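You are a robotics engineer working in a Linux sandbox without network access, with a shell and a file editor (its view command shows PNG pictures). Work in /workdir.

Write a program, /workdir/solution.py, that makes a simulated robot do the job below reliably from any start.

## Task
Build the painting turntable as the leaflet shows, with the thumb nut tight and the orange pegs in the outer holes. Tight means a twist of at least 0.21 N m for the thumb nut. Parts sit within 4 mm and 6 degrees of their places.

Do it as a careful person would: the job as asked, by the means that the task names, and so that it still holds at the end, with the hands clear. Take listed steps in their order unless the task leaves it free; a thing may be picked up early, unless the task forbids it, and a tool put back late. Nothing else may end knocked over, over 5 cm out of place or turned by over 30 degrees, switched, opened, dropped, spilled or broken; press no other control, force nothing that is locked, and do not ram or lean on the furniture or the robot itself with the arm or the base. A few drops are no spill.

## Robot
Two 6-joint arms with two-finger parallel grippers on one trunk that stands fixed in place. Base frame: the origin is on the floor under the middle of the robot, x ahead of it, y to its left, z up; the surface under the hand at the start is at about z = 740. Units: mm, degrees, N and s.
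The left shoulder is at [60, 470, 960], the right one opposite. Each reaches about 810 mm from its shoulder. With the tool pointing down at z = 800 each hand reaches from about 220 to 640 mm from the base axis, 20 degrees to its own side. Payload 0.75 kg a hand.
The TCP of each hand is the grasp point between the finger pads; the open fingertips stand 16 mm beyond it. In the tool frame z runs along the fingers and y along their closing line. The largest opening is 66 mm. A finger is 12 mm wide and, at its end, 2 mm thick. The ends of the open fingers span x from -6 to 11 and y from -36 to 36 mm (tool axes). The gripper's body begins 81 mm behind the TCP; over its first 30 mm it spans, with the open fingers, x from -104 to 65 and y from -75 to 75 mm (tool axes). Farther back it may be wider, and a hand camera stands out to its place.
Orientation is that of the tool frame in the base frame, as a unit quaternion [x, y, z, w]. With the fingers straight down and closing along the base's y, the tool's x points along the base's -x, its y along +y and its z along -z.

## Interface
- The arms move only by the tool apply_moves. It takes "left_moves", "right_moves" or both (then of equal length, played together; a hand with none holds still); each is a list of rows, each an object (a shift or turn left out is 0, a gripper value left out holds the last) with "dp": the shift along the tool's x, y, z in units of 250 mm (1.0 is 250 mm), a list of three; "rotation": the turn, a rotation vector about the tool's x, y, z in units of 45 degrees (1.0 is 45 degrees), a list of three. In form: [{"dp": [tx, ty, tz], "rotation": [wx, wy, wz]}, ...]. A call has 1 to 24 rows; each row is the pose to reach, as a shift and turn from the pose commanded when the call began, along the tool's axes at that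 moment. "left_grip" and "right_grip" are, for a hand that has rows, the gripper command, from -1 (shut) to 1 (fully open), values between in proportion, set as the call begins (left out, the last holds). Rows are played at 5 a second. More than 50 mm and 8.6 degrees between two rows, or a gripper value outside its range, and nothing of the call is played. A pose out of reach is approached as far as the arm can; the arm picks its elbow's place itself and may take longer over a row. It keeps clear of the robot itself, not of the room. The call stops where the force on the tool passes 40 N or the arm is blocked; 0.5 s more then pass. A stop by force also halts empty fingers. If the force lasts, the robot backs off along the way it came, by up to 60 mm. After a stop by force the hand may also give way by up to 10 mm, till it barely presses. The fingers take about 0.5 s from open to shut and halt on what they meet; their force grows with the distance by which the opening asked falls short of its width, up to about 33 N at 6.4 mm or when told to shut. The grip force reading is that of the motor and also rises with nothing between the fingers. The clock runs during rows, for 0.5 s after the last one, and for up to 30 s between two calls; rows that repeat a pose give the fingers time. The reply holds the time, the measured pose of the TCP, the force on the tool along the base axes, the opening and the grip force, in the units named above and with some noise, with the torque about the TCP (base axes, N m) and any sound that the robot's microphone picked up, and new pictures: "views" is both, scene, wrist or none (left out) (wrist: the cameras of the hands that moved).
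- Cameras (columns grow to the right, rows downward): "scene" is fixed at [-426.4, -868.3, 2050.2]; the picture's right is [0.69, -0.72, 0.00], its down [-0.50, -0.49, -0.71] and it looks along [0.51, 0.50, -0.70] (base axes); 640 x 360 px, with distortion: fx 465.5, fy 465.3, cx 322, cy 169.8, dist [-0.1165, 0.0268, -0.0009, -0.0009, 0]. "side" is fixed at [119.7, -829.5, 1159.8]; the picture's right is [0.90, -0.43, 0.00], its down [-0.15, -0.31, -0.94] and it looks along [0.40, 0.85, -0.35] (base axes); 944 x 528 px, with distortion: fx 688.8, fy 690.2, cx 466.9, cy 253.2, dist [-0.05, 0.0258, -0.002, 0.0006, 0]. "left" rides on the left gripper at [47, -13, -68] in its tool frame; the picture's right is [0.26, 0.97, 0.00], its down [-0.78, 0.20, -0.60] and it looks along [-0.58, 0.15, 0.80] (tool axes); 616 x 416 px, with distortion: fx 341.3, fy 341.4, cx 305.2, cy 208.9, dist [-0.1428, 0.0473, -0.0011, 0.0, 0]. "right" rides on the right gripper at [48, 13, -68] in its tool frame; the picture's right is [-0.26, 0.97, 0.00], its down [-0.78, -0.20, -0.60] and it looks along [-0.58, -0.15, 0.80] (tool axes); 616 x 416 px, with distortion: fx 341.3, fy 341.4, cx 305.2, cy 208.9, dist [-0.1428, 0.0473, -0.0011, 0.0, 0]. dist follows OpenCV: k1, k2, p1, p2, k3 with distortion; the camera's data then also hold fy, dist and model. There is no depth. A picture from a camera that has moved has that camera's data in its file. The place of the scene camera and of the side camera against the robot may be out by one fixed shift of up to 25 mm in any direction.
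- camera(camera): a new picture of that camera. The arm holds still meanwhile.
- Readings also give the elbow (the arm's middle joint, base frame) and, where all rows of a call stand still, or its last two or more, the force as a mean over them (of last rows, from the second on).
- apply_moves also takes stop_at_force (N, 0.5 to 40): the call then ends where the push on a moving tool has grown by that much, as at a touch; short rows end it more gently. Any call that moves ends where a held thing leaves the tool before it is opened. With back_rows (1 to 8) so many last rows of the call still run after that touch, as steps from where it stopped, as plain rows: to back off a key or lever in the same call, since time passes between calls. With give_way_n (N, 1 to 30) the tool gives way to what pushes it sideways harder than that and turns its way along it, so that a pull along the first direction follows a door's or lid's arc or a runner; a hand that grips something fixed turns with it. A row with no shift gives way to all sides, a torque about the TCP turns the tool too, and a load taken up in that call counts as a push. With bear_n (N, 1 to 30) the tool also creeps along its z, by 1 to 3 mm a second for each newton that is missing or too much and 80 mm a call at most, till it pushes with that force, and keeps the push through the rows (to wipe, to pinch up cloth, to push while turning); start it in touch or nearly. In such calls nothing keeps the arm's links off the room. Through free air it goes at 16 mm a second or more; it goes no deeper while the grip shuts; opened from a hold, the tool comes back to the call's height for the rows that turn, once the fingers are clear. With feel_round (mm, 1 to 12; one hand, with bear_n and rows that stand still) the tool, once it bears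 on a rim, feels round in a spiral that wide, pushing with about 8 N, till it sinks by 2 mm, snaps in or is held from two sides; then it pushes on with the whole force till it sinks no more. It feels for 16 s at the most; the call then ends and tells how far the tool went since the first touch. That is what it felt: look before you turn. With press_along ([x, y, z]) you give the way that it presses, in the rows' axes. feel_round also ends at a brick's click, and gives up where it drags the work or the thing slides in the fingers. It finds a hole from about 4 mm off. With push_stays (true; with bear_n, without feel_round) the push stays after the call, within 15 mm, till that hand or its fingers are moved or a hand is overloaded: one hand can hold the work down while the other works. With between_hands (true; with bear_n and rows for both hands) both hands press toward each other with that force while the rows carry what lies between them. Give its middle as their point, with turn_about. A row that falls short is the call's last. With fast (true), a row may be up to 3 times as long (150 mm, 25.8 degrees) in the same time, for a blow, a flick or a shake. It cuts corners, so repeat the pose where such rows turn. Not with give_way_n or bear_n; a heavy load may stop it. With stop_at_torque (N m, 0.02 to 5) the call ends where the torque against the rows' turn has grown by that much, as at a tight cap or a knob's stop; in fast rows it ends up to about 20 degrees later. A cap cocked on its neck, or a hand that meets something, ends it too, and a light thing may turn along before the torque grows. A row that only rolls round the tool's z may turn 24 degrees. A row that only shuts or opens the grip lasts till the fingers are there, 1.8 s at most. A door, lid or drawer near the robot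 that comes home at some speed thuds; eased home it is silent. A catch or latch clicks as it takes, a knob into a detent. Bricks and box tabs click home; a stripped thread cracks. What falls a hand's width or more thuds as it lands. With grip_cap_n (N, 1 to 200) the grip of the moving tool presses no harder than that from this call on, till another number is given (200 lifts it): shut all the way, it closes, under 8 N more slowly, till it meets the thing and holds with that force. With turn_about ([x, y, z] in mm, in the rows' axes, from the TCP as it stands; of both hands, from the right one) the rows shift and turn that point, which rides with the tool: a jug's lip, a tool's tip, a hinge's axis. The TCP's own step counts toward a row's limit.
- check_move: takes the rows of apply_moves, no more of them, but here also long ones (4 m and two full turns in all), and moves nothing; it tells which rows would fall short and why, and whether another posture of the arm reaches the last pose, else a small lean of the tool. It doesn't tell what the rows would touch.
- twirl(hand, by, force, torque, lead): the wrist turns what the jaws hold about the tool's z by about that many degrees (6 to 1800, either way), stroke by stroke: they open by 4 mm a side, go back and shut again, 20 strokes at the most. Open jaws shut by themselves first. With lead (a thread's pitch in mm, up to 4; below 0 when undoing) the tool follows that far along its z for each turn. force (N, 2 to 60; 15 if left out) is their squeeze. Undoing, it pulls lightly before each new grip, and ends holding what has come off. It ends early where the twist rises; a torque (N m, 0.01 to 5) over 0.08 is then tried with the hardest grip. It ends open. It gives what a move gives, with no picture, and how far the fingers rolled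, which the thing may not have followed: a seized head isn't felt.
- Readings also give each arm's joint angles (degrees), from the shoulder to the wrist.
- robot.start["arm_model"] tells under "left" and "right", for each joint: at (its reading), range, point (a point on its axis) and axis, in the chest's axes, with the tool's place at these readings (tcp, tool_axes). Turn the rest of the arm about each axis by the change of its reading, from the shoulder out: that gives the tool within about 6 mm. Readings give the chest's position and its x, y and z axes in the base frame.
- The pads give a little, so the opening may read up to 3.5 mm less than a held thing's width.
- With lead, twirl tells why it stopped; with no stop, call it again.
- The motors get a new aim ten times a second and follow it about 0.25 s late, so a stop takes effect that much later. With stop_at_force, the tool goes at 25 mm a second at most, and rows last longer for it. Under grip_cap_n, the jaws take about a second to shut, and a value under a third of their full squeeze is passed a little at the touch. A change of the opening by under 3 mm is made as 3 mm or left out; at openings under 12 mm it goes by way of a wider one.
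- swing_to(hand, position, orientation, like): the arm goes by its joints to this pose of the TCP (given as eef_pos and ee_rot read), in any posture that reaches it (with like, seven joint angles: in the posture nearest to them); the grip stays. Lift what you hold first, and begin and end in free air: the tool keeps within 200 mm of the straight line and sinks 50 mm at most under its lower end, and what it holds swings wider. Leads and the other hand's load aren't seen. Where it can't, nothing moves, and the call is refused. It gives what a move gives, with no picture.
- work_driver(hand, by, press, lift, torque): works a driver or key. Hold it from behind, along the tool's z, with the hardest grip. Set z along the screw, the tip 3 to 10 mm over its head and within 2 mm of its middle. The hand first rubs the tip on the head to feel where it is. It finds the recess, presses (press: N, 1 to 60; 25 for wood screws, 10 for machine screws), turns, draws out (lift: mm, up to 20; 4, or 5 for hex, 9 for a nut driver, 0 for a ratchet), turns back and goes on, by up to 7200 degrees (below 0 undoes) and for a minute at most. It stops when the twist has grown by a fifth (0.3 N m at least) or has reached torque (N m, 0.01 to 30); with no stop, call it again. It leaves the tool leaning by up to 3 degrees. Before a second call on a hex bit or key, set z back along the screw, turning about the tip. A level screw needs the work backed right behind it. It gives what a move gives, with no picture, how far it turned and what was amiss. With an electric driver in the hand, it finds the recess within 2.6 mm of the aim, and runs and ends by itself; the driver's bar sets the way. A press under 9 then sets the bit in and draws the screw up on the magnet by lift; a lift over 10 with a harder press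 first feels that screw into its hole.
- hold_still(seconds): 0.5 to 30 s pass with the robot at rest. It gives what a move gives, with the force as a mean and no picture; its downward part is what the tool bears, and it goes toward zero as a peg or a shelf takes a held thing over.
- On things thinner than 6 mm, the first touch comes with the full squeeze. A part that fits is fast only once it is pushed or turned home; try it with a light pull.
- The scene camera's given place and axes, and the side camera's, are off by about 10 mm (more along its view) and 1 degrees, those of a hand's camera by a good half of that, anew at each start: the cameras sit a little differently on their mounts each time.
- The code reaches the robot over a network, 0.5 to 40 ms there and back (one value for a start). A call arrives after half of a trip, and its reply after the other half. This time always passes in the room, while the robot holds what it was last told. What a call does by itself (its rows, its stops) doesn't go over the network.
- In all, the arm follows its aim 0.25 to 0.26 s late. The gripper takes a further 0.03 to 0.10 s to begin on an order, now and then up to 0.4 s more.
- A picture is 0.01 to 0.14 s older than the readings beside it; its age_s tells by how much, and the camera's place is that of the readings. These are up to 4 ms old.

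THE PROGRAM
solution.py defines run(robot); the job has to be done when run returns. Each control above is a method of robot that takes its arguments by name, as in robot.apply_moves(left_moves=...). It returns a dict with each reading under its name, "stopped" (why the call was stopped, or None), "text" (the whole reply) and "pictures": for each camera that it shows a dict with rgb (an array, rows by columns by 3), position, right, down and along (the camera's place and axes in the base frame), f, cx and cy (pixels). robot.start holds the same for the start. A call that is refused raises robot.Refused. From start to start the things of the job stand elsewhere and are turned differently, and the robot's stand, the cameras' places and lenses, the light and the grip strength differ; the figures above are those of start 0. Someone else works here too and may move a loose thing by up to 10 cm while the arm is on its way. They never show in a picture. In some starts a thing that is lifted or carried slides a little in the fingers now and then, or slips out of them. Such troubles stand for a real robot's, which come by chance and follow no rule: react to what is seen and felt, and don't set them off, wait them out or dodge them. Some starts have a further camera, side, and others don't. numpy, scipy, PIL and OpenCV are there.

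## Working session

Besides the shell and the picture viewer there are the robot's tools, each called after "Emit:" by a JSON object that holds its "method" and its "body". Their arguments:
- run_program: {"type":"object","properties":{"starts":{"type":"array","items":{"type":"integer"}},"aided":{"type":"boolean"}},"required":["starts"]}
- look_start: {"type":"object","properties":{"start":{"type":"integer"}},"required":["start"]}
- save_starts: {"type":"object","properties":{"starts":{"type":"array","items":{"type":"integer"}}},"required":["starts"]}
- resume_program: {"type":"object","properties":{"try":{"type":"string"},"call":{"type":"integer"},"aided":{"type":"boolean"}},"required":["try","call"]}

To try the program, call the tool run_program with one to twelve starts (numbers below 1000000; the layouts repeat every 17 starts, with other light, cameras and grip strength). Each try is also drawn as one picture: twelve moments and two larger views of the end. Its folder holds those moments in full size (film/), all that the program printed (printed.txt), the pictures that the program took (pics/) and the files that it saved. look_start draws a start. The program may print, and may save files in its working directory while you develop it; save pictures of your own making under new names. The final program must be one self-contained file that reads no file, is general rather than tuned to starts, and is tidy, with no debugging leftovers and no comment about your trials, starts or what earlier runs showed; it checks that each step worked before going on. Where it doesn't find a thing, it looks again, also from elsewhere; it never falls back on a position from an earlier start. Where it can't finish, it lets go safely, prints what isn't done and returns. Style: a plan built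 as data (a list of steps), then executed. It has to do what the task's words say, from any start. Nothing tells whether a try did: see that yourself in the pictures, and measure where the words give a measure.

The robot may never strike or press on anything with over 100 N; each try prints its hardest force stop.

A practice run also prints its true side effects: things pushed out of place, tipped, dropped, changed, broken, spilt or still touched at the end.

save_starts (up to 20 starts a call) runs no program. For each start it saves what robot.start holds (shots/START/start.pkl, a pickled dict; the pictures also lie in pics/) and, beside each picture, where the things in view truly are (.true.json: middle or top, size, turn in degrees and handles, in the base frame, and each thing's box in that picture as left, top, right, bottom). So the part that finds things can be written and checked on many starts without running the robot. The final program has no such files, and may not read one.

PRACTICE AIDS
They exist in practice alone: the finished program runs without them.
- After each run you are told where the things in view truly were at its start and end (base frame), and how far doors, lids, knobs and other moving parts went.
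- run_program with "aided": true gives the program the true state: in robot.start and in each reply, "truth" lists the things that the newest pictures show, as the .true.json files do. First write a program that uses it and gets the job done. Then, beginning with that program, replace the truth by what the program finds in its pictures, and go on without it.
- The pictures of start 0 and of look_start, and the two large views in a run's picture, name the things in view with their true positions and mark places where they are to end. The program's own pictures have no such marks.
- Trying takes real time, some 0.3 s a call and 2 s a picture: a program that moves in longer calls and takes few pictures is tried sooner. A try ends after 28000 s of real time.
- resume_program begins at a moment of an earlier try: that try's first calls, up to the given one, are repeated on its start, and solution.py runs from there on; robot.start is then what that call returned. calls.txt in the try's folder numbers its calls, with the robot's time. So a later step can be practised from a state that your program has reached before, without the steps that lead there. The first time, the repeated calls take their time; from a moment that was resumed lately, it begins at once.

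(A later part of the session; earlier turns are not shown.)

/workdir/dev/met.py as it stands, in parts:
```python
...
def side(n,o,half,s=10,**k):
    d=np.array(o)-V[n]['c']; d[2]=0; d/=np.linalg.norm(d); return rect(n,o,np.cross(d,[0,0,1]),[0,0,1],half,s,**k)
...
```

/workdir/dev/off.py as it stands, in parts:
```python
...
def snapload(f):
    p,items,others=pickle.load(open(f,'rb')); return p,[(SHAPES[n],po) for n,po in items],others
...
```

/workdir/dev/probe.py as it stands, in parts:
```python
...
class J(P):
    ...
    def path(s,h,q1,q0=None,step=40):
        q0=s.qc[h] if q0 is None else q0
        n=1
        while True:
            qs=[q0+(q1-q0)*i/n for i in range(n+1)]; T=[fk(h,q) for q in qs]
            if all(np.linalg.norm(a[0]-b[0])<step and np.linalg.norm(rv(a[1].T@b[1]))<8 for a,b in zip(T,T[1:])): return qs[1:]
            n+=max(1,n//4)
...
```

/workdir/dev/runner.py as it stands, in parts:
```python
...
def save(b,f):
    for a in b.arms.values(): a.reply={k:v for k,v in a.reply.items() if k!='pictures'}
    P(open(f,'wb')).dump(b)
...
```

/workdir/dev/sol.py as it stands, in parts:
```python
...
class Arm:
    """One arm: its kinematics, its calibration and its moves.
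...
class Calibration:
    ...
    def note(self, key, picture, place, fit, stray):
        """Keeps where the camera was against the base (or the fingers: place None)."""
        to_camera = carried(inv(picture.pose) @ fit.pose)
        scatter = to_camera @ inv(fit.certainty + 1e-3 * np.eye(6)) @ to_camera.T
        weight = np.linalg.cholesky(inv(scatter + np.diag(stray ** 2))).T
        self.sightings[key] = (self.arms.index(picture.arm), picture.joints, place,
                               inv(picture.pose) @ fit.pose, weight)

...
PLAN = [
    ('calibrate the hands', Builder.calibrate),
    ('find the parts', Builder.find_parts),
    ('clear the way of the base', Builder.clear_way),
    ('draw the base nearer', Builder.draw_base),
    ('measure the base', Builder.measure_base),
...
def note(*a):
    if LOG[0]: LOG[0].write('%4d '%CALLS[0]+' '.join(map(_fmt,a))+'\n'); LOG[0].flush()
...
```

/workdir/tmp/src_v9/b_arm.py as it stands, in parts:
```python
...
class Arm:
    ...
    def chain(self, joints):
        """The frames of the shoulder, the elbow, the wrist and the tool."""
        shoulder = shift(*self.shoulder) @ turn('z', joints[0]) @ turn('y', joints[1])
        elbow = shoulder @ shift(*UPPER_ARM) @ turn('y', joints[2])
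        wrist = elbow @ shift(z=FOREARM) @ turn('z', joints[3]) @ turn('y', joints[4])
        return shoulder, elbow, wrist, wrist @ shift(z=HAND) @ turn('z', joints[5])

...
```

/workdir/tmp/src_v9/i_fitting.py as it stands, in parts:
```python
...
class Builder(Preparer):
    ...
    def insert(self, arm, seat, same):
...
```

View /workdir/tmp/m.png

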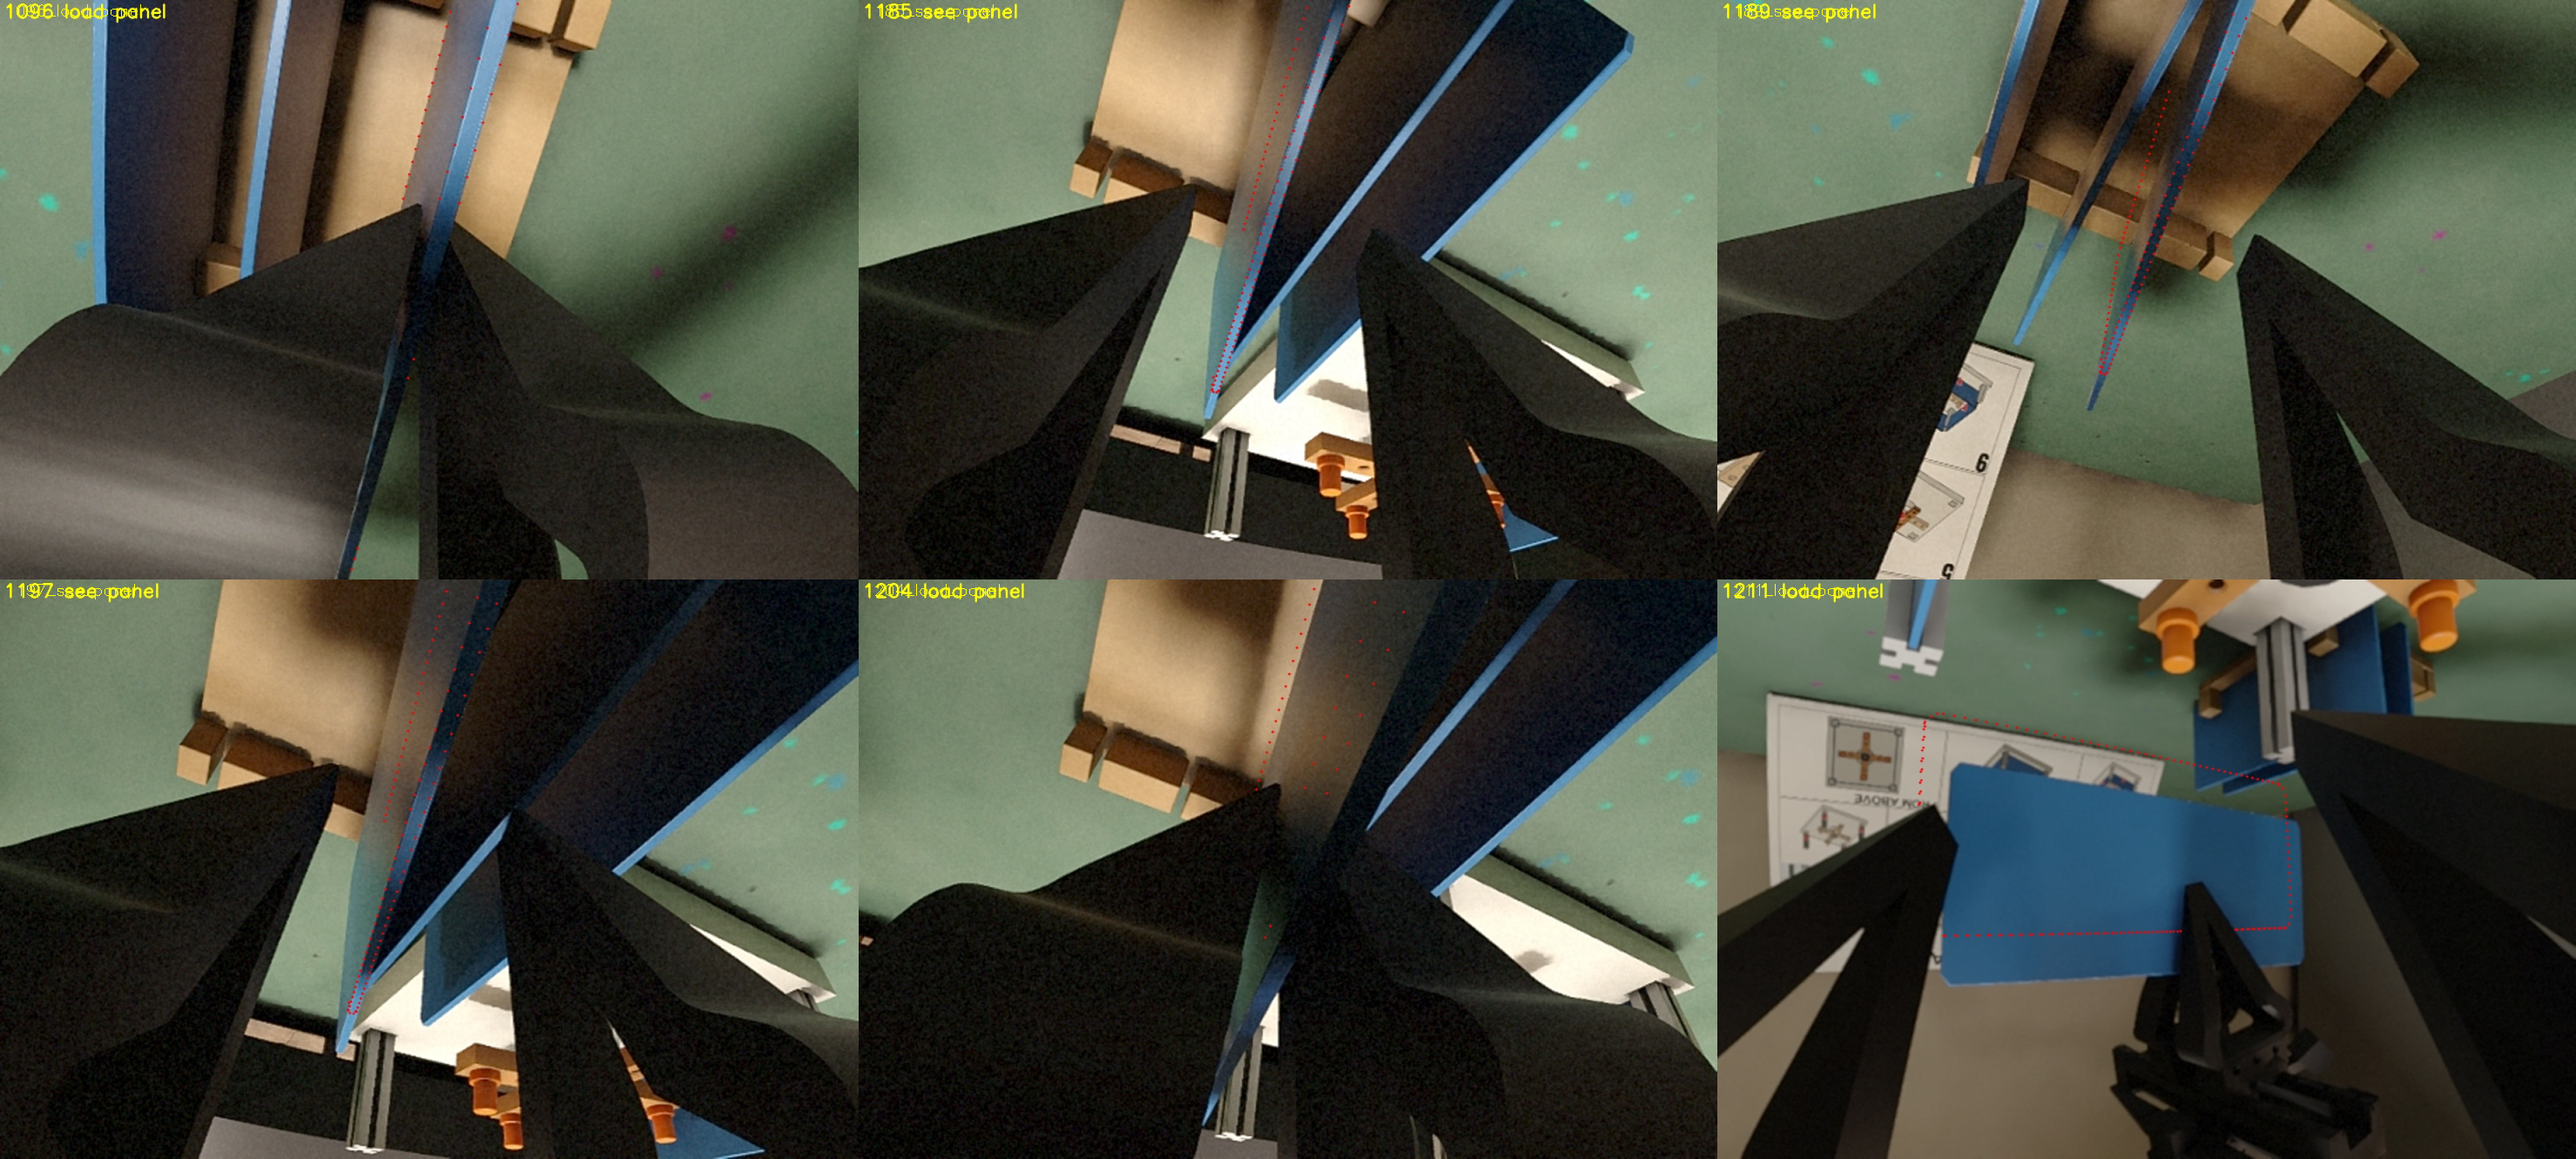

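```bash
cd /workdir && for f in $(grep -l "left the tool" runs/0*/log.txt); do echo "== $f"; awk '/=== step/{s=$0} /left the tool/{print substr(s,1,50) " | " substr($0,1,70)}' $f; done; ls -d runs/0[4-6]*_start* | wc -l
```

```text
== runs/043_start0/log.txt
 364 === step 11 tighten the thumb nut wall 559 cp |  554 !! stopped in row 1 (right hand): the held thing left the tool; t
 364 === step 11 tighten the thumb nut wall 559 cp |  563 !! stopped in row 4 (right hand): the held thing left the tool; t
== runs/045_start7/log.txt
  96 === step 3 draw the base nearer wall 302 cpu  |  139 !! stopped in row 1 (right hand): the held thing left the tool; t
== runs/048_start7/log.txt
 206 === step 6 fit the hub wall 339 cpu 88 |  222 !! stopped in row 3 (right hand): the held thing left the tool; t
== runs/053_start58/log.txt
 170 === step 5 fit the bearing wall 304 cpu 58 |  188 !! stopped in row 5 (right hand): the held thing left the tool; t
== runs/054_start49/log.txt
 |  574 !! stopped in row 1 (right hand): the held thing left the tool; t
== runs/062_start89/log.txt
1074 === step 24 fit panel 2 wall 2484 cpu 300 | 1097 !! stopped in row 11 (left hand): the held thing left the tool; t
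== runs/062_start99/log.txt
 299 === step 8 fit the upper cross arm wall 729 c |  315 !! stopped in row 3 (right hand): the held thing left the tool; t
77
```

```bash
cd /workdir && python3 dev/sum.py '062_*' | cut -c1-220; python3 dev/sum.py '060_*' | cut -c1-220
```

```text
## 062_start71
   8 fit the upper cross arm @278 g e-2 e-3 e-9 L-0.7
   10 start the thumb nut @342 g g N1.83
   11 tighten the thumb nut 12  625   stroke 20 -0.03 [0.15 0.27 0.34] 30.30 [-0.   0.  -0.3]
   22 fit post 4 @958 g g e-9 L-1.0
## 062_start75
   10 start the thumb nut @353 g g N0.21
   11 tighten the thumb nut 13  662   stroke 15 0.05 [0.41 0.46] 30.80 [-1.   0.1 -0.5]
   17 fit peg 4 @800 g TROUBLE(ce is out of the reach of the right arm ) TROUBLE(t peg 4 there is no way to take the peg ) TROUBLE(t peg 4 there is no way to take the peg ) TROUBLE(t peg 4 there is no way to take the peg
## 062_start88
   10 start the thumb nut @327 g g N1.84
   11 tighten the thumb nut 12  615   stroke 25 -0.02 [0.18 0.21 0.28 0.35] 30.60 [-1.4  0.9 -1.7]
   20 fit post 2 @858 g e1 e-6 L-21.8 TROUBLE(st 2 the post was not where it had been ) !! stopped in row 10 (left hand): the force on the tool passed its limit TROUBLE(BLE fit post 2 the left arm was stopped ) !! stoppe
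## 062_start89
   10 start the thumb nut @357 g g N1.72
   11 tighten the thumb nut 12  641   stroke 25 0.07 [0.18 0.21 0.25 0.32] 30.70 [-1.1 -0.8 -1.8]
   24 fit panel 2 @1074 g !! heard: thud !! stopped in row 11 (left hand): the held thing left the tool; the comm TROUBLE(LE fit panel 2 the left arm was stopped ) g g g e-9 L26.2 e-8 L26.7 e-8 L27.1 e-9 L27.8 e-9 L26.7 
## 062_start90
   2 clear the way of the base @68 g TROUBLE(e the bearing was not where it had been ) g g
   10 start the thumb nut @431 g g N2.42
   11 tighten the thumb nut 12  715   stroke 25 0.02 [0.16 0.2  0.27 0.33] 30.40 [-0.   0.4 -2.2]
## 062_start91
   3 draw the base nearer @67 TROUBLE(arer the base does not get to its place ) TROUBLE(arer the base does not get to its place )
   8 fit the upper cross arm @597 g e-2 e-2 e-8 L-0.0
   10 start the thumb nut @661 g g N0.43
   11 tighten the thumb nut 12  949   stroke 123 0.04 [0.03 0.05 0.04 0.05 0.07 0.14 0.2  0.2  0.29 0.39] 30.30 [-0.5  0.9 -6.2]
## 062_start92
   10 start the thumb nut @344 g g N0.10
   11 tighten the thumb nut 12  633   stroke 30 0.02 [0.12 0.15 0.21 0.28 0.36] 30.80 [-1.7 -0.3 -2. ]
   17 fit peg 4 @777 g TROUBLE(ce is out of the reach of the right arm ) TROUBLE(t peg 4 there is no way to take the peg ) TROUBLE(t peg 4 there is no way to take the peg ) TROUBLE(t peg 4 there is no way to take the peg
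## 062_start94
   2 clear the way of the base @70 g TROUBLE( base the hub was not where it had been )
   7 fit the lower cross arm @317 g e-1 e-2 e-8 L-0.2
   8 fit the upper cross arm @370 g e-1 e-10 L-0.4
   10 start the thumb nut @428 g g N0.40
   11 tighten the thumb nut 12  717   stroke 25 0.07 [0.16 0.23 0.24 0.32] 30.60 [-1.1 -0.1 -0.6]
## 062_start95
   6 fit the hub @203 g g e-7 L-0.8
   8 fit the upper cross arm @303 g e-8 L7.5 e-9 L10.3 e-8 L2.2
   10 start the thumb nut @382 g g N0.00
   11 tighten the thumb nut 12  666   stroke 25 0.08 [0.17 0.22 0.27 0.32] 30.80 [-2.7  0.1 -2. ]
## 062_start96
   11 tighten the thumb nut 12  617   stroke 30 0.02 [0.1  0.18 0.19 0.26 0.36] 30.90 [-0.7 -0.4 -3.5]
## 062_start98
   10 start the thumb nut @327 g g N0.30
   11 tighten the thumb nut 12  619   stroke 25 0.05 [0.2  0.22 0.32 0.32] 30.20 [ 2.8 -0.5  0.1]
   17 fit peg 4 @759 g g e-9 L-2.9 P-1
   22 fit post 4 @978 g g e-9 L-1.0
## 062_start99
   8 fit the upper cross arm @299 g !! stopped in row 3 (right hand): the held thing left the tool; the comm TROUBLE(per cross arm the right arm was stopped ) g e-7 L0.4
   10 start the thumb nut @384 g g N3.10
   11 tighten the thumb nut 12  668   stroke 25 0.03 [0.15 0.21 0.27 0.34] 30.40 [-1.4 -0.7 -4. ]
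   22 fit post 4 @1005 g g e-8 L-0.2
## 060_start59
   8 fit the upper cross arm @298 g e-1 e-9 L0.3
   10 start the thumb nut @352 g g N0.01
   11 tighten the thumb nut 12  639   stroke 25 0.03 [0.18 0.2  0.26 0.35] 30.60 [-1.5  0.2 -1.4]
## 060_start60
   10 start the thumb nut @341 g g N1.09
   11 tighten the thumb nut 12  628   stroke 25 0.02 [0.14 0.22 0.26 0.32] 30.60 [-0.   0.3  1.1]
## 060_start61
   5 fit the bearing @165 g e-3 e-9 L-0.0
   6 fit the hub @215 g g e-8 L-0.5
   10 start the thumb nut @361 g g N0.10
   11 tighten the thumb nut 12  656   stroke 20 0.01 [0.21 0.25 0.33] 30.40 [-1.7 -0.7 -1.7]
   17 fit peg 4 @799 g TROUBLE(peg 4 the peg was not where it had been ) TROUBLE(t peg 4 there is no way to take the peg ) TROUBLE(t peg 4 there is no way to take the peg ) TROUBLE(t peg 4 there is no way to take the peg
## 060_start64
   10 start the thumb nut @324 g g N0.11
   11 tighten the thumb nut 12  615   stroke 25 0.05 [0.17 0.24 0.29 0.4 ] 30.10 [ 0.4 -0.5 -2.3]
   16 fit peg 3 @710 g g e-8 L-2.6 P-1
   22 fit post 4 @966 g g e-8 L-0.3
## 060_start66
   8 fit the upper cross arm @276 g e-1 e-8 L-0.3
   10 start the thumb nut @329 g g N0.29
   11 tighten the thumb nut 12  640   stroke 20 0.03 [0.22 0.28 0.36] 30.00 [ 2.8 -0.4 -1.2]
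   22 fit post 4 @980 g g e-9 L-0.1
## 060_start67
   7 fit the lower cross arm @243 RAKE RAKE RAKE g e-12 L0.1
   10 start the thumb nut @423 g g N0.40
   11 tighten the thumb nut 12  706   stroke 25 -0.02 [0.16 0.2  0.29 0.38] 30.50 [-0.5  0.1 -2.9]
## 060_start71
   7 fit the lower cross arm @242 TROUBLE(lower cross arm no cross arm is at hand ) TROUBLE(lower cross arm no cross arm is at hand ) TROUBLE(lower cross arm no cross arm is at hand ) TROUBLE(lower cross arm no cross arm
## 060_start74
   8 fit the upper cross arm @278 g e-1 e-2 e-9 L-1.0
   10 start the thumb nut @340 g g N0.67
   11 tighten the thumb nut 13  649   stroke 15 0.03 [0.37 0.53] 30.70 [-0.2 -0.1  1.9]
## 060_start75
   2 clear the way of the base @68 g TROUBLE(e the bearing was not where it had been ) g
   10 start the thumb nut @375 g g N0.14
   11 tighten the thumb nut 12  662   stroke 25 0.06 [0.17 0.21 0.25 0.32] 30.60 [-0.4 -0.   0.5]
   22 fit post 4 @1000 g g e-9 L-0.4
   23 fit panel 1 @1063 g g g g g TROUBLE(l 1 the panel was not where it had been ) g g g g g TROUBLE(l 1 the panel was not where it had been ) g g TROUBLE(l 1 the panel was not where it had been ) g g TROUBLE(l 1 the pa
```

```bash
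cd /workdir && awk '$1>=872 && $1<=915' runs/062_start88/log.txt | grep -v "^  File\|^    [a-z]" | cut -c1-200
```

```text
 872   shut 19.60 23.20 error [-1.39  0.74  0.68 -0.04 -0.01 -0.08]
 873       . l z835.1 e [-1.9  0.5 -4.7] r [ 0.1  0.6 -0.1] dq [ 0.02  0.41  0.15 -0.05  0.02  0.13] tr [ 0.4 -0.6 -0.1  0.9 -1.5 -0.1] F [ 1.  0. -4.] hold 
 874       . l z851.1 e [-1.9  0.8 -4.6] r [0.1 0.3 0.1] dq [ 0.01  0.24  0.47  0.09 -0.35 -0.12] tr [ 0.4 -0.4 -0.4  0.8 -1.1  0.1] F [ 1.  0. -3.]  
 875       . l z867.1 e [-0.4  1.  -3.8] r [0.1 0.2 0.2] dq [ 0.04  0.34  0.14  0.16 -0.22 -0.26] tr [ 0.4 -0.6 -0.2  0.7 -1.1  0.3] F [ 1.  0. -4.]  
 876   load post [(587.8 363.0 775.9 y7.4 l0.5) m0.57 s0.81 t0.00] change [ 1.44  0.04 -0.9  -0.11  0.3   0.05] or 0.63 [ 3.8 -0.1  4.6 -0.3 -1.4  0.1] width 19.60
 876   travel left 3 3.00 17.00
 878   lag left [-2.6 -3.1  6.8]
 880   travel right 1 4.40 24.90
 881   lag right [-0.2  5.5 -0.3]
 881   watch (376.9 -166.6 874.4 y-8.0 l131.5) 47.24 10
 883   host right base [(328.3 8.3 768.1 y-3.4 l0.1) m0.84 s0.28 t1.00] change [-0.48 -0.39 -0.1  -0.01  0.07 -0.05]
 883   host left base [(328.6 8.6 768.6 y-3.3 l0.1) m0.96 s0.16 t1.00] change [-0.09 -0.14  0.2  -0.02 -0.05  0.01]
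 883   load post [(229.2 -86.3 788.9 y-93.2 l1.5) m0.60 s0.80 t0.00] change [ 1.83 -0.01 -1.72 -0.17  0.04 -0.11] or 0.42 [  6.1  -0.    8.   -0.3 -11.2   0.1] width 19.60
 884       . l z861.8 e [ 8.5 -7.3 13.4] r [-1.1 -1.7  0.3] dq [ 0.08  0.17 -2.78  1.51  1.03 -0.65] tr [ 0.3  0.9  3.2 -0.7 -2.5  0.7] F [ 0. -0. 11.]  
 885       . l z861.8 e [ 6.2 -3.7 12.3] r [-1.6 -0.6  0.2] dq [ 0.47 -0.91 -0.5  -0.03 -0.31  0.35] tr [-0.2  1.8  3.4 -0.5 -2.1  0.3] F [ 2. -1. 18.]  
 886       . l z861.8 e [-1.2  1.2 -4.1] r [ 0.3 -0.2 -0.2] dq [-0.18  0.11  0.55  0.3  -0.42  0.  ] tr [ 0.2  1.3  2.6 -0.8 -1.8  0.5] F [ 1. -2. 12.]  
 887       . l z861.8 e [-0.3  1.2 -4.6] r [0.4 0.3 0.1] dq [ 0.08  0.35  0.21 -0.21 -0.13  0.09] tr [ 0.   1.   2.7 -0.5 -1.9  0.4] F [ 1. -3. 12.]  
 888       . l z861.8 e [-0.1  2.9 -4.4] r [1.  0.3 0.1] dq [ 0.06  0.48 -0.16  0.09  0.71 -0.16] tr [ 0.   0.8  3.  -0.7 -2.7  0.6] F [1. 0. 8.]  
 889       . l z861.8 e [-0.2  1.3 -4.6] r [0.7 0.1 0.2] dq [-0.02  0.54 -0.18  0.13  0.29 -0.31] tr [ 0.1  0.5  3.1 -0.8 -2.5  0.8] F [ 2. -3.  8.]  
 890       . l z861.8 e [-0.2  0.8 -4.9] r [0.3 0.1 0.2] dq [-0.01  0.33  0.31  0.03 -0.4  -0.22] tr [ 0.1  0.5  2.6 -0.7 -1.9  0.8] F [ 2. -6. 10.]  
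 891       . l z861.8 e [-0.3  2.8 -4.9] r [0.8 0.3 0.1] dq [ 0.06  0.4   0.1   0.    0.38 -0.02] tr [ 0.   0.4  2.7 -0.7 -2.5  0.7] F [ 0. -0.  5.]  
 892       . l z861.8 e [-0.5  2.1 -4.7] r [ 0.6  0.  -0.1] dq [-0.04  0.27  0.36  0.15 -0.06  0.02] tr [ 0.1  0.4  2.5 -0.8 -2.2  0.7] F [1. 1. 5.]  
 893       . l z861.8 e [-0.3  2.7 -4.6] r [0.4 0.2 0.1] dq [ 0.09  0.08  0.72 -0.1  -0.31  0.09] tr [-0.   0.5  2.  -0.6 -2.   0.6] F [ 0. -0.  1.]  
 893   above [[-0.5, 3.2, 17.4]]
 894       . l z847.8 e [-0.1 -0.9  8.8] r [-0.6  0.1  0.1] dq [ 0.06 -0.82 -0.13 -0.28  0.45  0.04] tr [ 0.   1.   2.5 -0.4 -2.1  0.6] F [ 0. -1. 11.] hold 
 896   load post [(222.5 -85.9 769.8 y-93.2 l0.3) m0.62 s0.81 t0.01] change [ 0.73 -0.11 -0.81  0.12  0.47 -0.06] or 0.42 [ 6.3 -0.1  5.3  0.  -9.   0. ] width 19.60
 896   entered to 17.30 of 16.00 (0.5 -0.4 17.3 y0.1 l0.3) [ 0.64 -0.62 10.8 ]
 897       . l z864.4 e [-0.2  0.9 -5.3] r [ 0.6  0.2 -0. ] dq [ 0.01  0.65 -0.25 -0.01  0.23  0.  ] tr [ 0.  -1.5  2.2 -0.6 -2.2  0.4] F [ 2. -6. -3.] hold 
 898       . l z877.1 e [ -0.4   2.  -10. ] r [ 0.8  0.3 -0.1] dq [ 0.03  0.84  0.29 -0.03 -0.25  0.14] tr [ 0.  -1.7  1.7 -0.6 -1.7  0.3] F [ 1. -2. -5.]  
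 900   host right base [(327.8 8.6 768.3 y-3.3 l0.2) m0.87 s0.29 t1.00] change [-0.96 -0.07  0.26  0.02  0.18 -0.03]
 900   host left base [(328.1 8.4 768.4 y-3.3 l0.0) m1.00 s0.14 t1.00] change [-0.53 -0.39  0.09 -0.   -0.01 -0.  ]
 900   load post [(222.0 -85.0 781.2 y-93.4 l0.6) m0.64 s0.80 t0.06] change [-0.49  0.11  0.35 -0.23 -1.    0.19] or 0.48 [ 4.9  0.1  9.  -0.3 -4.4  0.2] width 19.60
 901       . l z861.3 e [-1.9 -5.  11. ] r [-1.3 -0.2 -0.1] dq [-0.28 -0.74 -0.6  -0.16  0.04 -0.19] tr [ 0.3  1.   3.  -0.5 -2.1  0.8] F [ 1. -1. 11.]  
 902       . l z861.3 e [ 1.5 -2.8  8.9] r [-1.2 -0.3  0. ] dq [ 0.1  -0.83 -0.04 -0.14 -0.36  0.14] tr [ 0.2  1.8  2.9 -0.4 -1.8  0.6] F [ 1. -2. 15.]  
 903       . l z861.3 e [-0.8 -2.3  5.9] r [-0.6  0.1 -0. ] dq [-0.04 -0.35 -0.42 -0.28  0.22  0.01] tr [ 0.3  1.8  3.3 -0.2 -2.1  0.7] F [ 0. -2. 18.]  
 904       . l z861.3 e [-0.1 -1.7  4.8] r [-0.6 -0.1  0.1] dq [-0.02 -0.46 -0.01 -0.13 -0.15 -0.05] tr [ 0.3  2.1  3.1 -0.2 -1.9  0.7] F [ 0. -2. 18.]  
 905       . l z861.3 e [ 0.  -2.3  3.6] r [-0.6 -0.3  0.3] dq [-0.13 -0.25 -0.16  0.19 -0.25 -0.51] tr [ 0.4  2.   3.3 -0.5 -1.7  1.2] F [ 1. -5. 19.]  
 906       . l z861.3 e [-2.5 -1.9  2.2] r [-0.4 -0.  -0.3] dq [-0.26 -0.19 -0.03 -0.12 -0.15  0.12] tr [ 0.6  2.   3.2 -0.2 -1.7  0.8] F [-2.  1. 18.]  
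 907       . l z861.3 e [-2.1 -1.7 -0.7] r [-0.3  0.  -0.3] dq [-0.19  0.09  0.02 -0.19 -0.36  0.24] tr [ 0.6  1.8  3.2 -0.1 -1.5  0.6] F [ 1. -7. 17.]  
 908       . l z861.3 e [-1.8  0.9 -5. ] r [ 0.6 -0.1 -0.4] dq [-0.22  0.46  0.04  0.24  0.05  0.14] tr [ 0.7  1.4  3.2 -0.5 -1.7  0.6] F [ 1. -7. 12.]  
 909       . l z861.3 e [-1.5  4.3 -8.6] r [ 1.4  0.2 -0.1] dq [-0.09  0.67  0.27  0.24  0.49 -0.14] tr [ 0.6  1.1  2.9 -0.6 -2.2  0.8] F [-0. -1. 10.]  
 910       . l z861.3 e [  0.5   5.3 -11.1] r [1.5 0.2 0. ] dq [ 0.1   0.78  0.53  0.32  0.16 -0.02] tr [ 0.5  0.7  2.6 -0.7 -2.   0.8] F [ 0. -4.  8.]  
 910   above [[0.3, 7.2, 11.0]]
 911       . l z847.3 e [0.7 4.6 2.3] r [1.3 0.2 0.2] dq [ 0.12 -0.05 -0.53  0.34  1.89 -0.31] tr [ 0.4  0.8  2.8 -0.7 -2.2  0.9] F [ 1. -2.  7.] hold 
 913   load post [(222.0 -78.6 762.5 y-93.1 l1.5) m0.28 s0.72 t0.08] change [ 0.23 -0.01  0.02  0.34  0.01 -0.23] or 0.40 [ 2.  -0.1  8.2  0.1 22.  -0.1] width 19.40
 913   entered to 10.11 of 16.00 (-6.3 0.2 10.1 y0.0 l1.3) [-0.14 -2.18  7.67]
 914       . l z846.4 e [-0.1  5.1 -9.5] r [ 1.3  0.2 -0.2] dq [0.07 0.63 0.53 0.24 0.17 0.15] tr [ 0.5  0.6  2.4 -0.8 -2.1  0.6] F [ 1. -4.  5.] hold 
 915       . l z842.4 e [-0.3  4.7 -7.6] r [ 1.   0.3 -0. ] dq [ 0.14  0.39  0.64 -0.05  0.06  0.18] tr [ 0.4  0.8  2.3 -0.5 -2.   0.6] F [ 0. -2.  5.] hold 
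```

```bash
cd /workdir && cat dev/dbg_head.py 2>/dev/null | head -40; grep -n "def trace" -A14 dev/sol.py | head -40
```

```text
769:    def trace(self, points, pose, pivot):
770-        """The points' pixels, and their change with a small step in the pivot's axes."""
771-        points = put(pose, points)
772-        moved = self.picture.project(points + 0.1 * np.r_[[[0, 0, 0]], pivot[:3, :3].T][:, None])
773-        slopes = (moved[1:] - moved[0]).transpose(1, 2, 0) / 0.1
774-        turns = np.radians(np.cross(put(inv(pivot), points)[:, None], slopes))
775-        return moved[0], np.concatenate([slopes, turns], 2)
776-
777:    def trace_edges(self, pose, pivot):
778-        pixels, slopes = self.trace(self.edges[:, :3], pose, pivot)
779-        along = np.einsum('nij,nj->ni', slopes[..., :3], self.edges[:, 3:6] @ (inv(pivot) @ pose)[:3, :3].T)
780-        return pixels, unit(along[:, ::-1] * (1, -1)), slopes
781-
782-    def sharpness(self, pose, frame):
783-        """How well a shift in the frame's xz plane would show, in its worst direction."""
784-        if len(self.edges) < 5:
785-            return 0.0
786-        _, normals, slopes = self.trace_edges(pose, frame)
787-        rows = np.einsum('ni,nij->nj', normals, slopes)[:, [0, 2]]
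788-        return np.linalg.eigvalsh((rows.T * self.weights) @ rows)[0]
789-
790-
791-@dataclass
--
2352:def trace(arm,pose,learn,force):
2353-    e=arm.miss(pose); r=pose[:3,:3]@step_of(inv(pose)@arm.pose)[3:]
2354-    note('      .',arm.side[0],'z%.1f'%at(pose)[2],'e',e.round(1),'r',r.round(1),'dq',(arm.joints-arm.goal).round(2),'tr',(arm.command-arm.joints).round(1),'F',arm.force.round(0),'' if learn else 'hold',np.array(force).round(0) if np.any(force) else '')
2355-def snap(name,p,items,others=None):
2356-    if not LOG[0]: return
2357-    im=cv2.resize((255*(p.rgb[...,::-1]/255.)**.7).astype('u1'),None,fx=2,fy=2,interpolation=cv2.INTER_CUBIC)
2358-    for (shape,pose),col in zip(items,[(0,0,255),(255,255,0),(255,0,255)]*5):
2359-        si=Sight(p,shape,pose,NO_SOLIDS if others is None else others)
2360-        for u in p.project(put(pose,si.edges[:,:3])):
2361-            u=u*2+.5; cv2.circle(im,(int(u[0]*16),int(u[1]*16)),20,col,-1,cv2.LINE_AA,4)
2362-    cv2.putText(im,'%d %s'%(CALLS[0],name),(5,25),0,.9,(0,255,255),2)
2363-    _os.makedirs('snaps',exist_ok=True); cv2.imwrite('snaps/%04d_%s.jpg'%(CALLS[0],name.replace(' ','_')),im)
2364-    import copy,pickle as _pk
2365-    q=copy.copy(p); q.arm=copy.copy(p.arm); q.arm.robot=None; q.arm.reply=None; q.arm.load=None
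2366-    _pk.dump((q,[(sh.name,po) for sh,po in items],others),open('snaps/%04d_%s.pkl'%(CALLS[0],name.replace(' ','_')),'wb'))
```

```bash
cd /workdir && cat > tmp/q1.py <<'E'
import sys; sys.path.insert(0,'/workdir/dev')
from off import *
np.set_printoptions(precision=1,suppress=True,linewidth=200)
import glob
for run in ('062_start88','062_start71','062_start89','062_start90','062_start91','062_start94','062_start95','062_start96','062_start98','062_start99'):
    st=sorted(glob.glob('/workdir/runs/%s/state_20_*'%run))[0]; lo=int(st.split('_')[-1][:-4])
    fs=[f for f in sorted(glob.glob('/workdir/runs/%s/snaps/*host_base.pkl'%run)) if lo<int(os.path.basename(f)[:4])<lo+40]
    p,items,o=snapload(fs[0])
    a=p.arm; fr=a.chain(p.joints)
    print(run,a.side,'joints',p.joints,'elbow',at(fr[1]),'wrist',at(fr[2]),'tcp',at(fr[3]),'x',fr[3][:3,0].round(2)*100,'z',fr[3][:3,2]*100)
E
python3 tmp/q1.py; grep -h "watch" runs/062_start{88,71,89,90,91,94,95,96,98,99}/log.txt | awk 'NR%12==6' | head -12
```

```text
 881   watch (376.9 -166.6 874.4 y-8.0 l131.5) 47.24 10
1214   watch (252.7 -19.2 991.0 y-102.1 l144.8) 5.07 14
 790   watch (208.3 68.3 915.9 y128.0 l133.3) 41.89 8
1026   watch (193.0 63.1 911.2 y126.9 l133.1) 41.27 13
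 792   watch (445.3 120.2 915.4 y38.8 l132.7) 56.24 51
 742   watch (193.7 67.3 913.0 y127.3 l133.0) 42.10 13
 695   watch (184.2 75.6 923.5 y127.7 l131.8) 41.04 16
 696   watch (205.3 60.9 914.5 y127.0 l131.8) 42.78 9
 747   watch (427.8 140.2 925.8 y38.7 l132.6) 50.58 13Traceback (most recent call last):
  File "/workdir/tmp/q1.py", line 8, in <module>
    p,items,o=snapload(fs[0])
              ~~~~~~~~^^^^^^^
  File "/workdir/dev/off.py", line 9, in snapload
    p,items,others=pickle.load(open(f,'rb')); return p,[(SHAPES[n],po) for n,po in items],others
                                                         ~~~~~~^^^
KeyError: 'joined'
```

View /workdir/start0/pics/000_side.png

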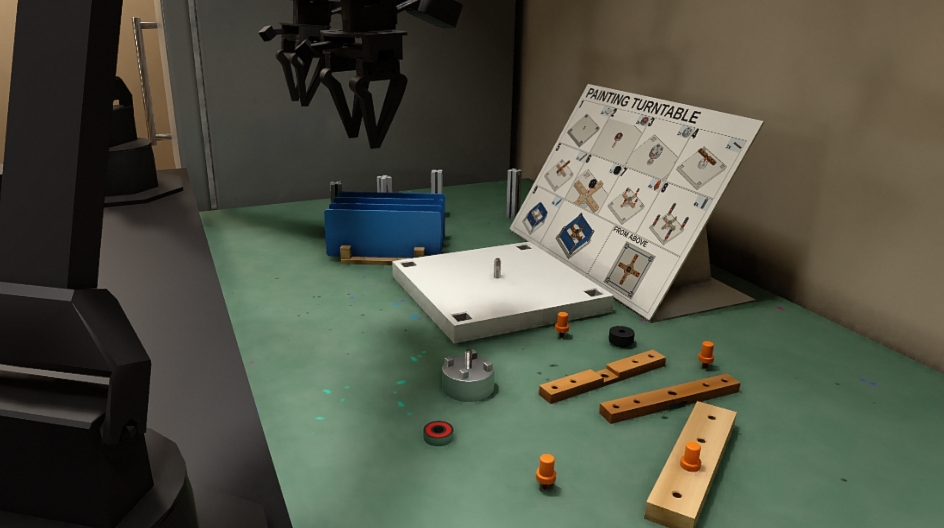

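```bash
cd /workdir && sed -i "s/return p,\[(SHAPES\[n\],po) for n,po in items\],others/return p,[(SHAPES.get(n),po) for n,po in items],others/" dev/off.py && cat > tmp/q1.py <<'E'
import sys; sys.path.insert(0,'/workdir/dev')
from off import *
np.set_printoptions(precision=0,suppress=True,linewidth=200)
import glob
for run in ('062_start88','062_start71','062_start89','062_start90','062_start91','062_start94','062_start95','062_start96','062_start98','062_start99'):
    st=sorted(glob.glob('/workdir/runs/%s/state_20_*'%run))[0]; lo=int(st.split('_')[-1][:-4])
    fs=[f for f in sorted(glob.glob('/workdir/runs/%s/snaps/*load_post.pkl'%run)) if lo<int(os.path.basename(f)[:4])<lo+45]
    fr_=[f for f in sorted(glob.glob('/workdir/runs/%s/snaps/*host_base.pkl'%run)) if lo<int(os.path.basename(f)[:4])<lo+45]
    for f in (fr_[0],fs[1]):
        p,items,o=snapload(f)
        a=p.arm; fr=a.chain(p.joints)
        print(run[4:],a.side[0],'q',p.joints,'elb',at(fr[1]),'wr',at(fr[2]),'tcp',at(fr[3]),'x',fr[3][:3,0].round(2)*100,'z',fr[3][:3,2]*100)
E
python3 tmp/q1.py
```

```text
start88 l q [-71.  43.  59.  -4.  68.  23.] elb [ 141.  234. 1137.] wr [ 235.  -43. 1073.] tcp [233. -79. 876.] x [  5.  98. -18.] z [ -1. -18. -98.]
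start88 r q [  28.   40.   79.   38.   89. -150.] elb [ 270. -357. 1152.] wr [ 501. -232. 1007.] tcp [ 377. -159.  868.] x [ 73.  -6. -68.] z [-62.  36. -70.]
start71 l q [-77.  52.  46.  12.  82. -77.] elb [ 122.  205. 1100.] wr [ 189.  -85. 1060.] tcp [229. -77. 865.] x [-98.   3. -20.] z [ 20.   4. -98.]
start71 r q [  20.   15.  123.   53.   64. -153.] elb [ 185. -425. 1235.] wr [ 376. -356. 1015.] tcp [ 310. -228.  876.] x [ 62. -40. -67.] z [-33.  64. -69.]
start89 l q [-73.  46.  54.   4.  82. -70.] elb [ 135.  224. 1125.] wr [ 221.  -59. 1074.] tcp [234. -51. 875.] x [-100.    7.   -6.] z [   7.    4. -100.]
start89 r q [  24.   30.   97.   44.   78. -146.] elb [ 245. -386. 1188.] wr [ 462. -288. 1006.] tcp [ 359. -187.  868.] x [ 66. -28. -70.] z [-52.  51. -69.]
start90 l q [-77.  41.  66.  15.  71. -76.] elb [ 114.  235. 1148.] wr [ 179.  -46. 1063.] tcp [228. -46. 869.] x [-96.  10. -25.] z [ 25.  -0. -97.]
start90 r q [  23.   18.  117.   54.   65. -142.] elb [ 196. -412. 1228.] wr [ 391. -330. 1015.] tcp [ 319. -201.  880.] x [ 52. -47. -72.] z [-36.  65. -67.]
start91 l q [-72.  47.  53.   3.  83. -70.] elb [ 139.  223. 1122.] wr [ 229.  -59. 1069.] tcp [236. -46. 870.] x [-100.    5.   -3.] z [   3.    7. -100.]
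start91 r q [  25.   28.   99.   49.   75. -145.] elb [ 236. -386. 1196.] wr [ 451. -284. 1014.] tcp [ 357. -167.  882.] x [ 63. -29. -72.] z [-47.  59. -66.]
start94 l q [-76.  43.  61.  12.  72. -78.] elb [ 118.  230. 1140.] wr [ 186.  -54. 1071.] tcp [228. -61. 876.] x [-98.   2. -21.] z [ 21.  -3. -98.]
start94 r q [  20.   17.  119.   56.   65. -148.] elb [ 196. -421. 1230.] wr [ 394. -350. 1016.] tcp [ 330. -214.  884.] x [ 54. -44. -72.] z [-32.  68. -66.]
start95 l q [-72.  42.  61.  -1.  76. -70.] elb [ 136.  236. 1141.] wr [ 227.  -41. 1071.] tcp [224. -44. 871.] x [-100.    3.    1.] z [  -1.   -1. -100.]
start95 r q [  34.   21.  119.   61.   58. -145.] elb [ 197. -379. 1218.] wr [ 357. -272.  988.] tcp [ 279. -145.  855.] x [ 55. -42. -72.] z [-39.  64. -67.]
start96 l q [-74.  42.  60.   4.  75. -69.] elb [ 128.  233. 1142.] wr [ 208.  -48. 1077.] tcp [223. -52. 878.] x [-99.  10.  -8.] z [   8.   -2. -100.]
start96 r q [  28.   28.  101.   44.   75. -146.] elb [ 230. -380. 1198.] wr [ 438. -270. 1013.] tcp [ 335. -172.  872.] x [ 68. -26. -68.] z [-51.  49. -70.]
start98 l q [-73.  44.  59.   3.  77. -67.] elb [ 133.  228. 1132.] wr [ 216.  -51. 1061.] tcp [226. -44. 862.] x [-99.  13.  -5.] z [   5.    3. -100.]
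start98 r q [  26.   31.   95.   45.   80. -143.] elb [ 246. -380. 1185.] wr [ 464. -273. 1009.] tcp [ 357. -170.  876.] x [ 63. -27. -73.] z [-54.  52. -66.]
start99 l q [-73.  42.  62.   3.  79. -67.] elb [ 131.  236. 1144.] wr [ 216.  -42. 1072.] tcp [225. -30. 872.] x [-99.  12.  -3.] z [   4.    6. -100.]
start99 r q [  31.   27.  102.   44.   71. -143.] elb [ 224. -372. 1199.] wr [ 424. -254. 1009.] tcp [ 328. -158.  863.] x [ 69. -30. -66.] z [-48.  48. -73.]
```

```bash
cd /workdir && cat > tmp/s1.py <<'E'
import sol
from PIL import Image
old=Arm.peck; n=[0]
def peck(self,pose,clear=0.0,learn=0.0):
    old(self,pose,clear,learn)
    note('   reply',{k:v for k,v in self.reply.items() if k not in('pictures','text') and not k.startswith('right')})
    if b.watch is not None:
        n[0]+=1
        if n[0] in (1,2,3):
            for cam in ('right','left','scene','side'):
                try:
                    r=robot.camera(camera=cam); Image.fromarray(r['pictures'][cam]['rgb']).save('k%d_%s.png'%(n[0],cam))
                except Exception as e: note('no',cam)
        if n[0]==4: raise SystemExit
Arm.peck=peck
try: PLAN[20][1](b,*PLAN[20][2:])
except SystemExit: pass
E
echo '{"state":"/workdir/runs/062_start88/state_20_858.pkl","script":"/workdir/tmp/s1.py"}' > dev/cfg.json
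```

```text
(no output)
```

Emit:
{"method": "resume_program", "body": {"try": "062_start88", "call": 858}}

```text
start 88: the program ran to its end; ended at 1609 s after 41 calls; force stops 0; side effects: spin post is still touched; picture: runs/063_start88/film.png
truly, at the start (base frame, mm): ball bearing middle [384.0, -469.0, 744.0], turned 37.0 degrees; turntable hub middle [537.0, -248.0, 764.0], turned -6.0 degrees; cross arm middle [554.0, -316.0, 746.0], turned -2.0 degrees; cross arm middle [611.0, -368.0, 746.0], turned -2.0 degrees; canvas peg middle [425.0, -310.0, 756.0], turned 44.0 degrees; grooved post middle [368.0, 333.0, 788.0], turned -104.0 degrees; splash panel middle [507.0, 270.0, 788.0], turned 15.0 degrees; canvas peg middle [548.0, -425.0, 763.0], turned -90.0 degrees; grooved post middle [584.0, 369.0, 788.0], turned -82.0 degrees; splash panel middle [517.0, 236.0, 788.0], turned 15.0 degrees; canvas peg middle [593.0, -425.0, 763.0], turned -90.0 degrees; grooved post middle [721.0, 258.0, 788.0], turned -94.0 degrees; splash panel middle [526.0, 201.0, 788.0], turned 15.0 degrees; canvas peg middle [558.0, -186.0, 756.0], turned 151.0 degrees; grooved post middle [785.0, 309.0, 788.0], turned -77.0 degrees; splash panel middle [535.0, 166.0, 788.0], turned 15.0 degrees
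truly, at the end (base frame, mm): ball bearing middle [330.0, 12.0, 772.0], turned 178.0 degrees; turntable hub middle [329.0, 12.0, 801.0], turned -4.0 degrees; cross arm middle [329.0, 11.0, 809.0], turned 88.0 degrees; cross arm middle [329.0, 12.0, 809.0], turned -3.0 degrees; canvas peg middle [333.0, 83.0, 820.0], turned -81.0 degrees; grooved post middle [425.0, -92.0, 800.0], turned -92.0 degrees; splash panel middle [507.0, 270.0, 788.0], turned 15.0 degrees; canvas peg middle [326.0, -61.0, 820.0], turned -50.0 degrees; grooved post middle [225.0, -84.0, 821.0], turned 178.0 degrees; splash panel middle [517.0, 236.0, 788.0], turned 15.0 degrees; canvas peg middle [258.0, 16.0, 820.0], turned -45.0 degrees; grooved post middle [721.0, 258.0, 788.0], turned -94.0 degrees; splash panel middle [526.0, 201.0, 788.0], turned 15.0 degrees; canvas peg middle [401.0, 7.0, 820.0], turned 161.0 degrees; grooved post middle [785.0, 309.0, 788.0], turned -77.0 degrees; splash panel middle [535.0, 166.0, 788.0], turned 15.0 degrees
```

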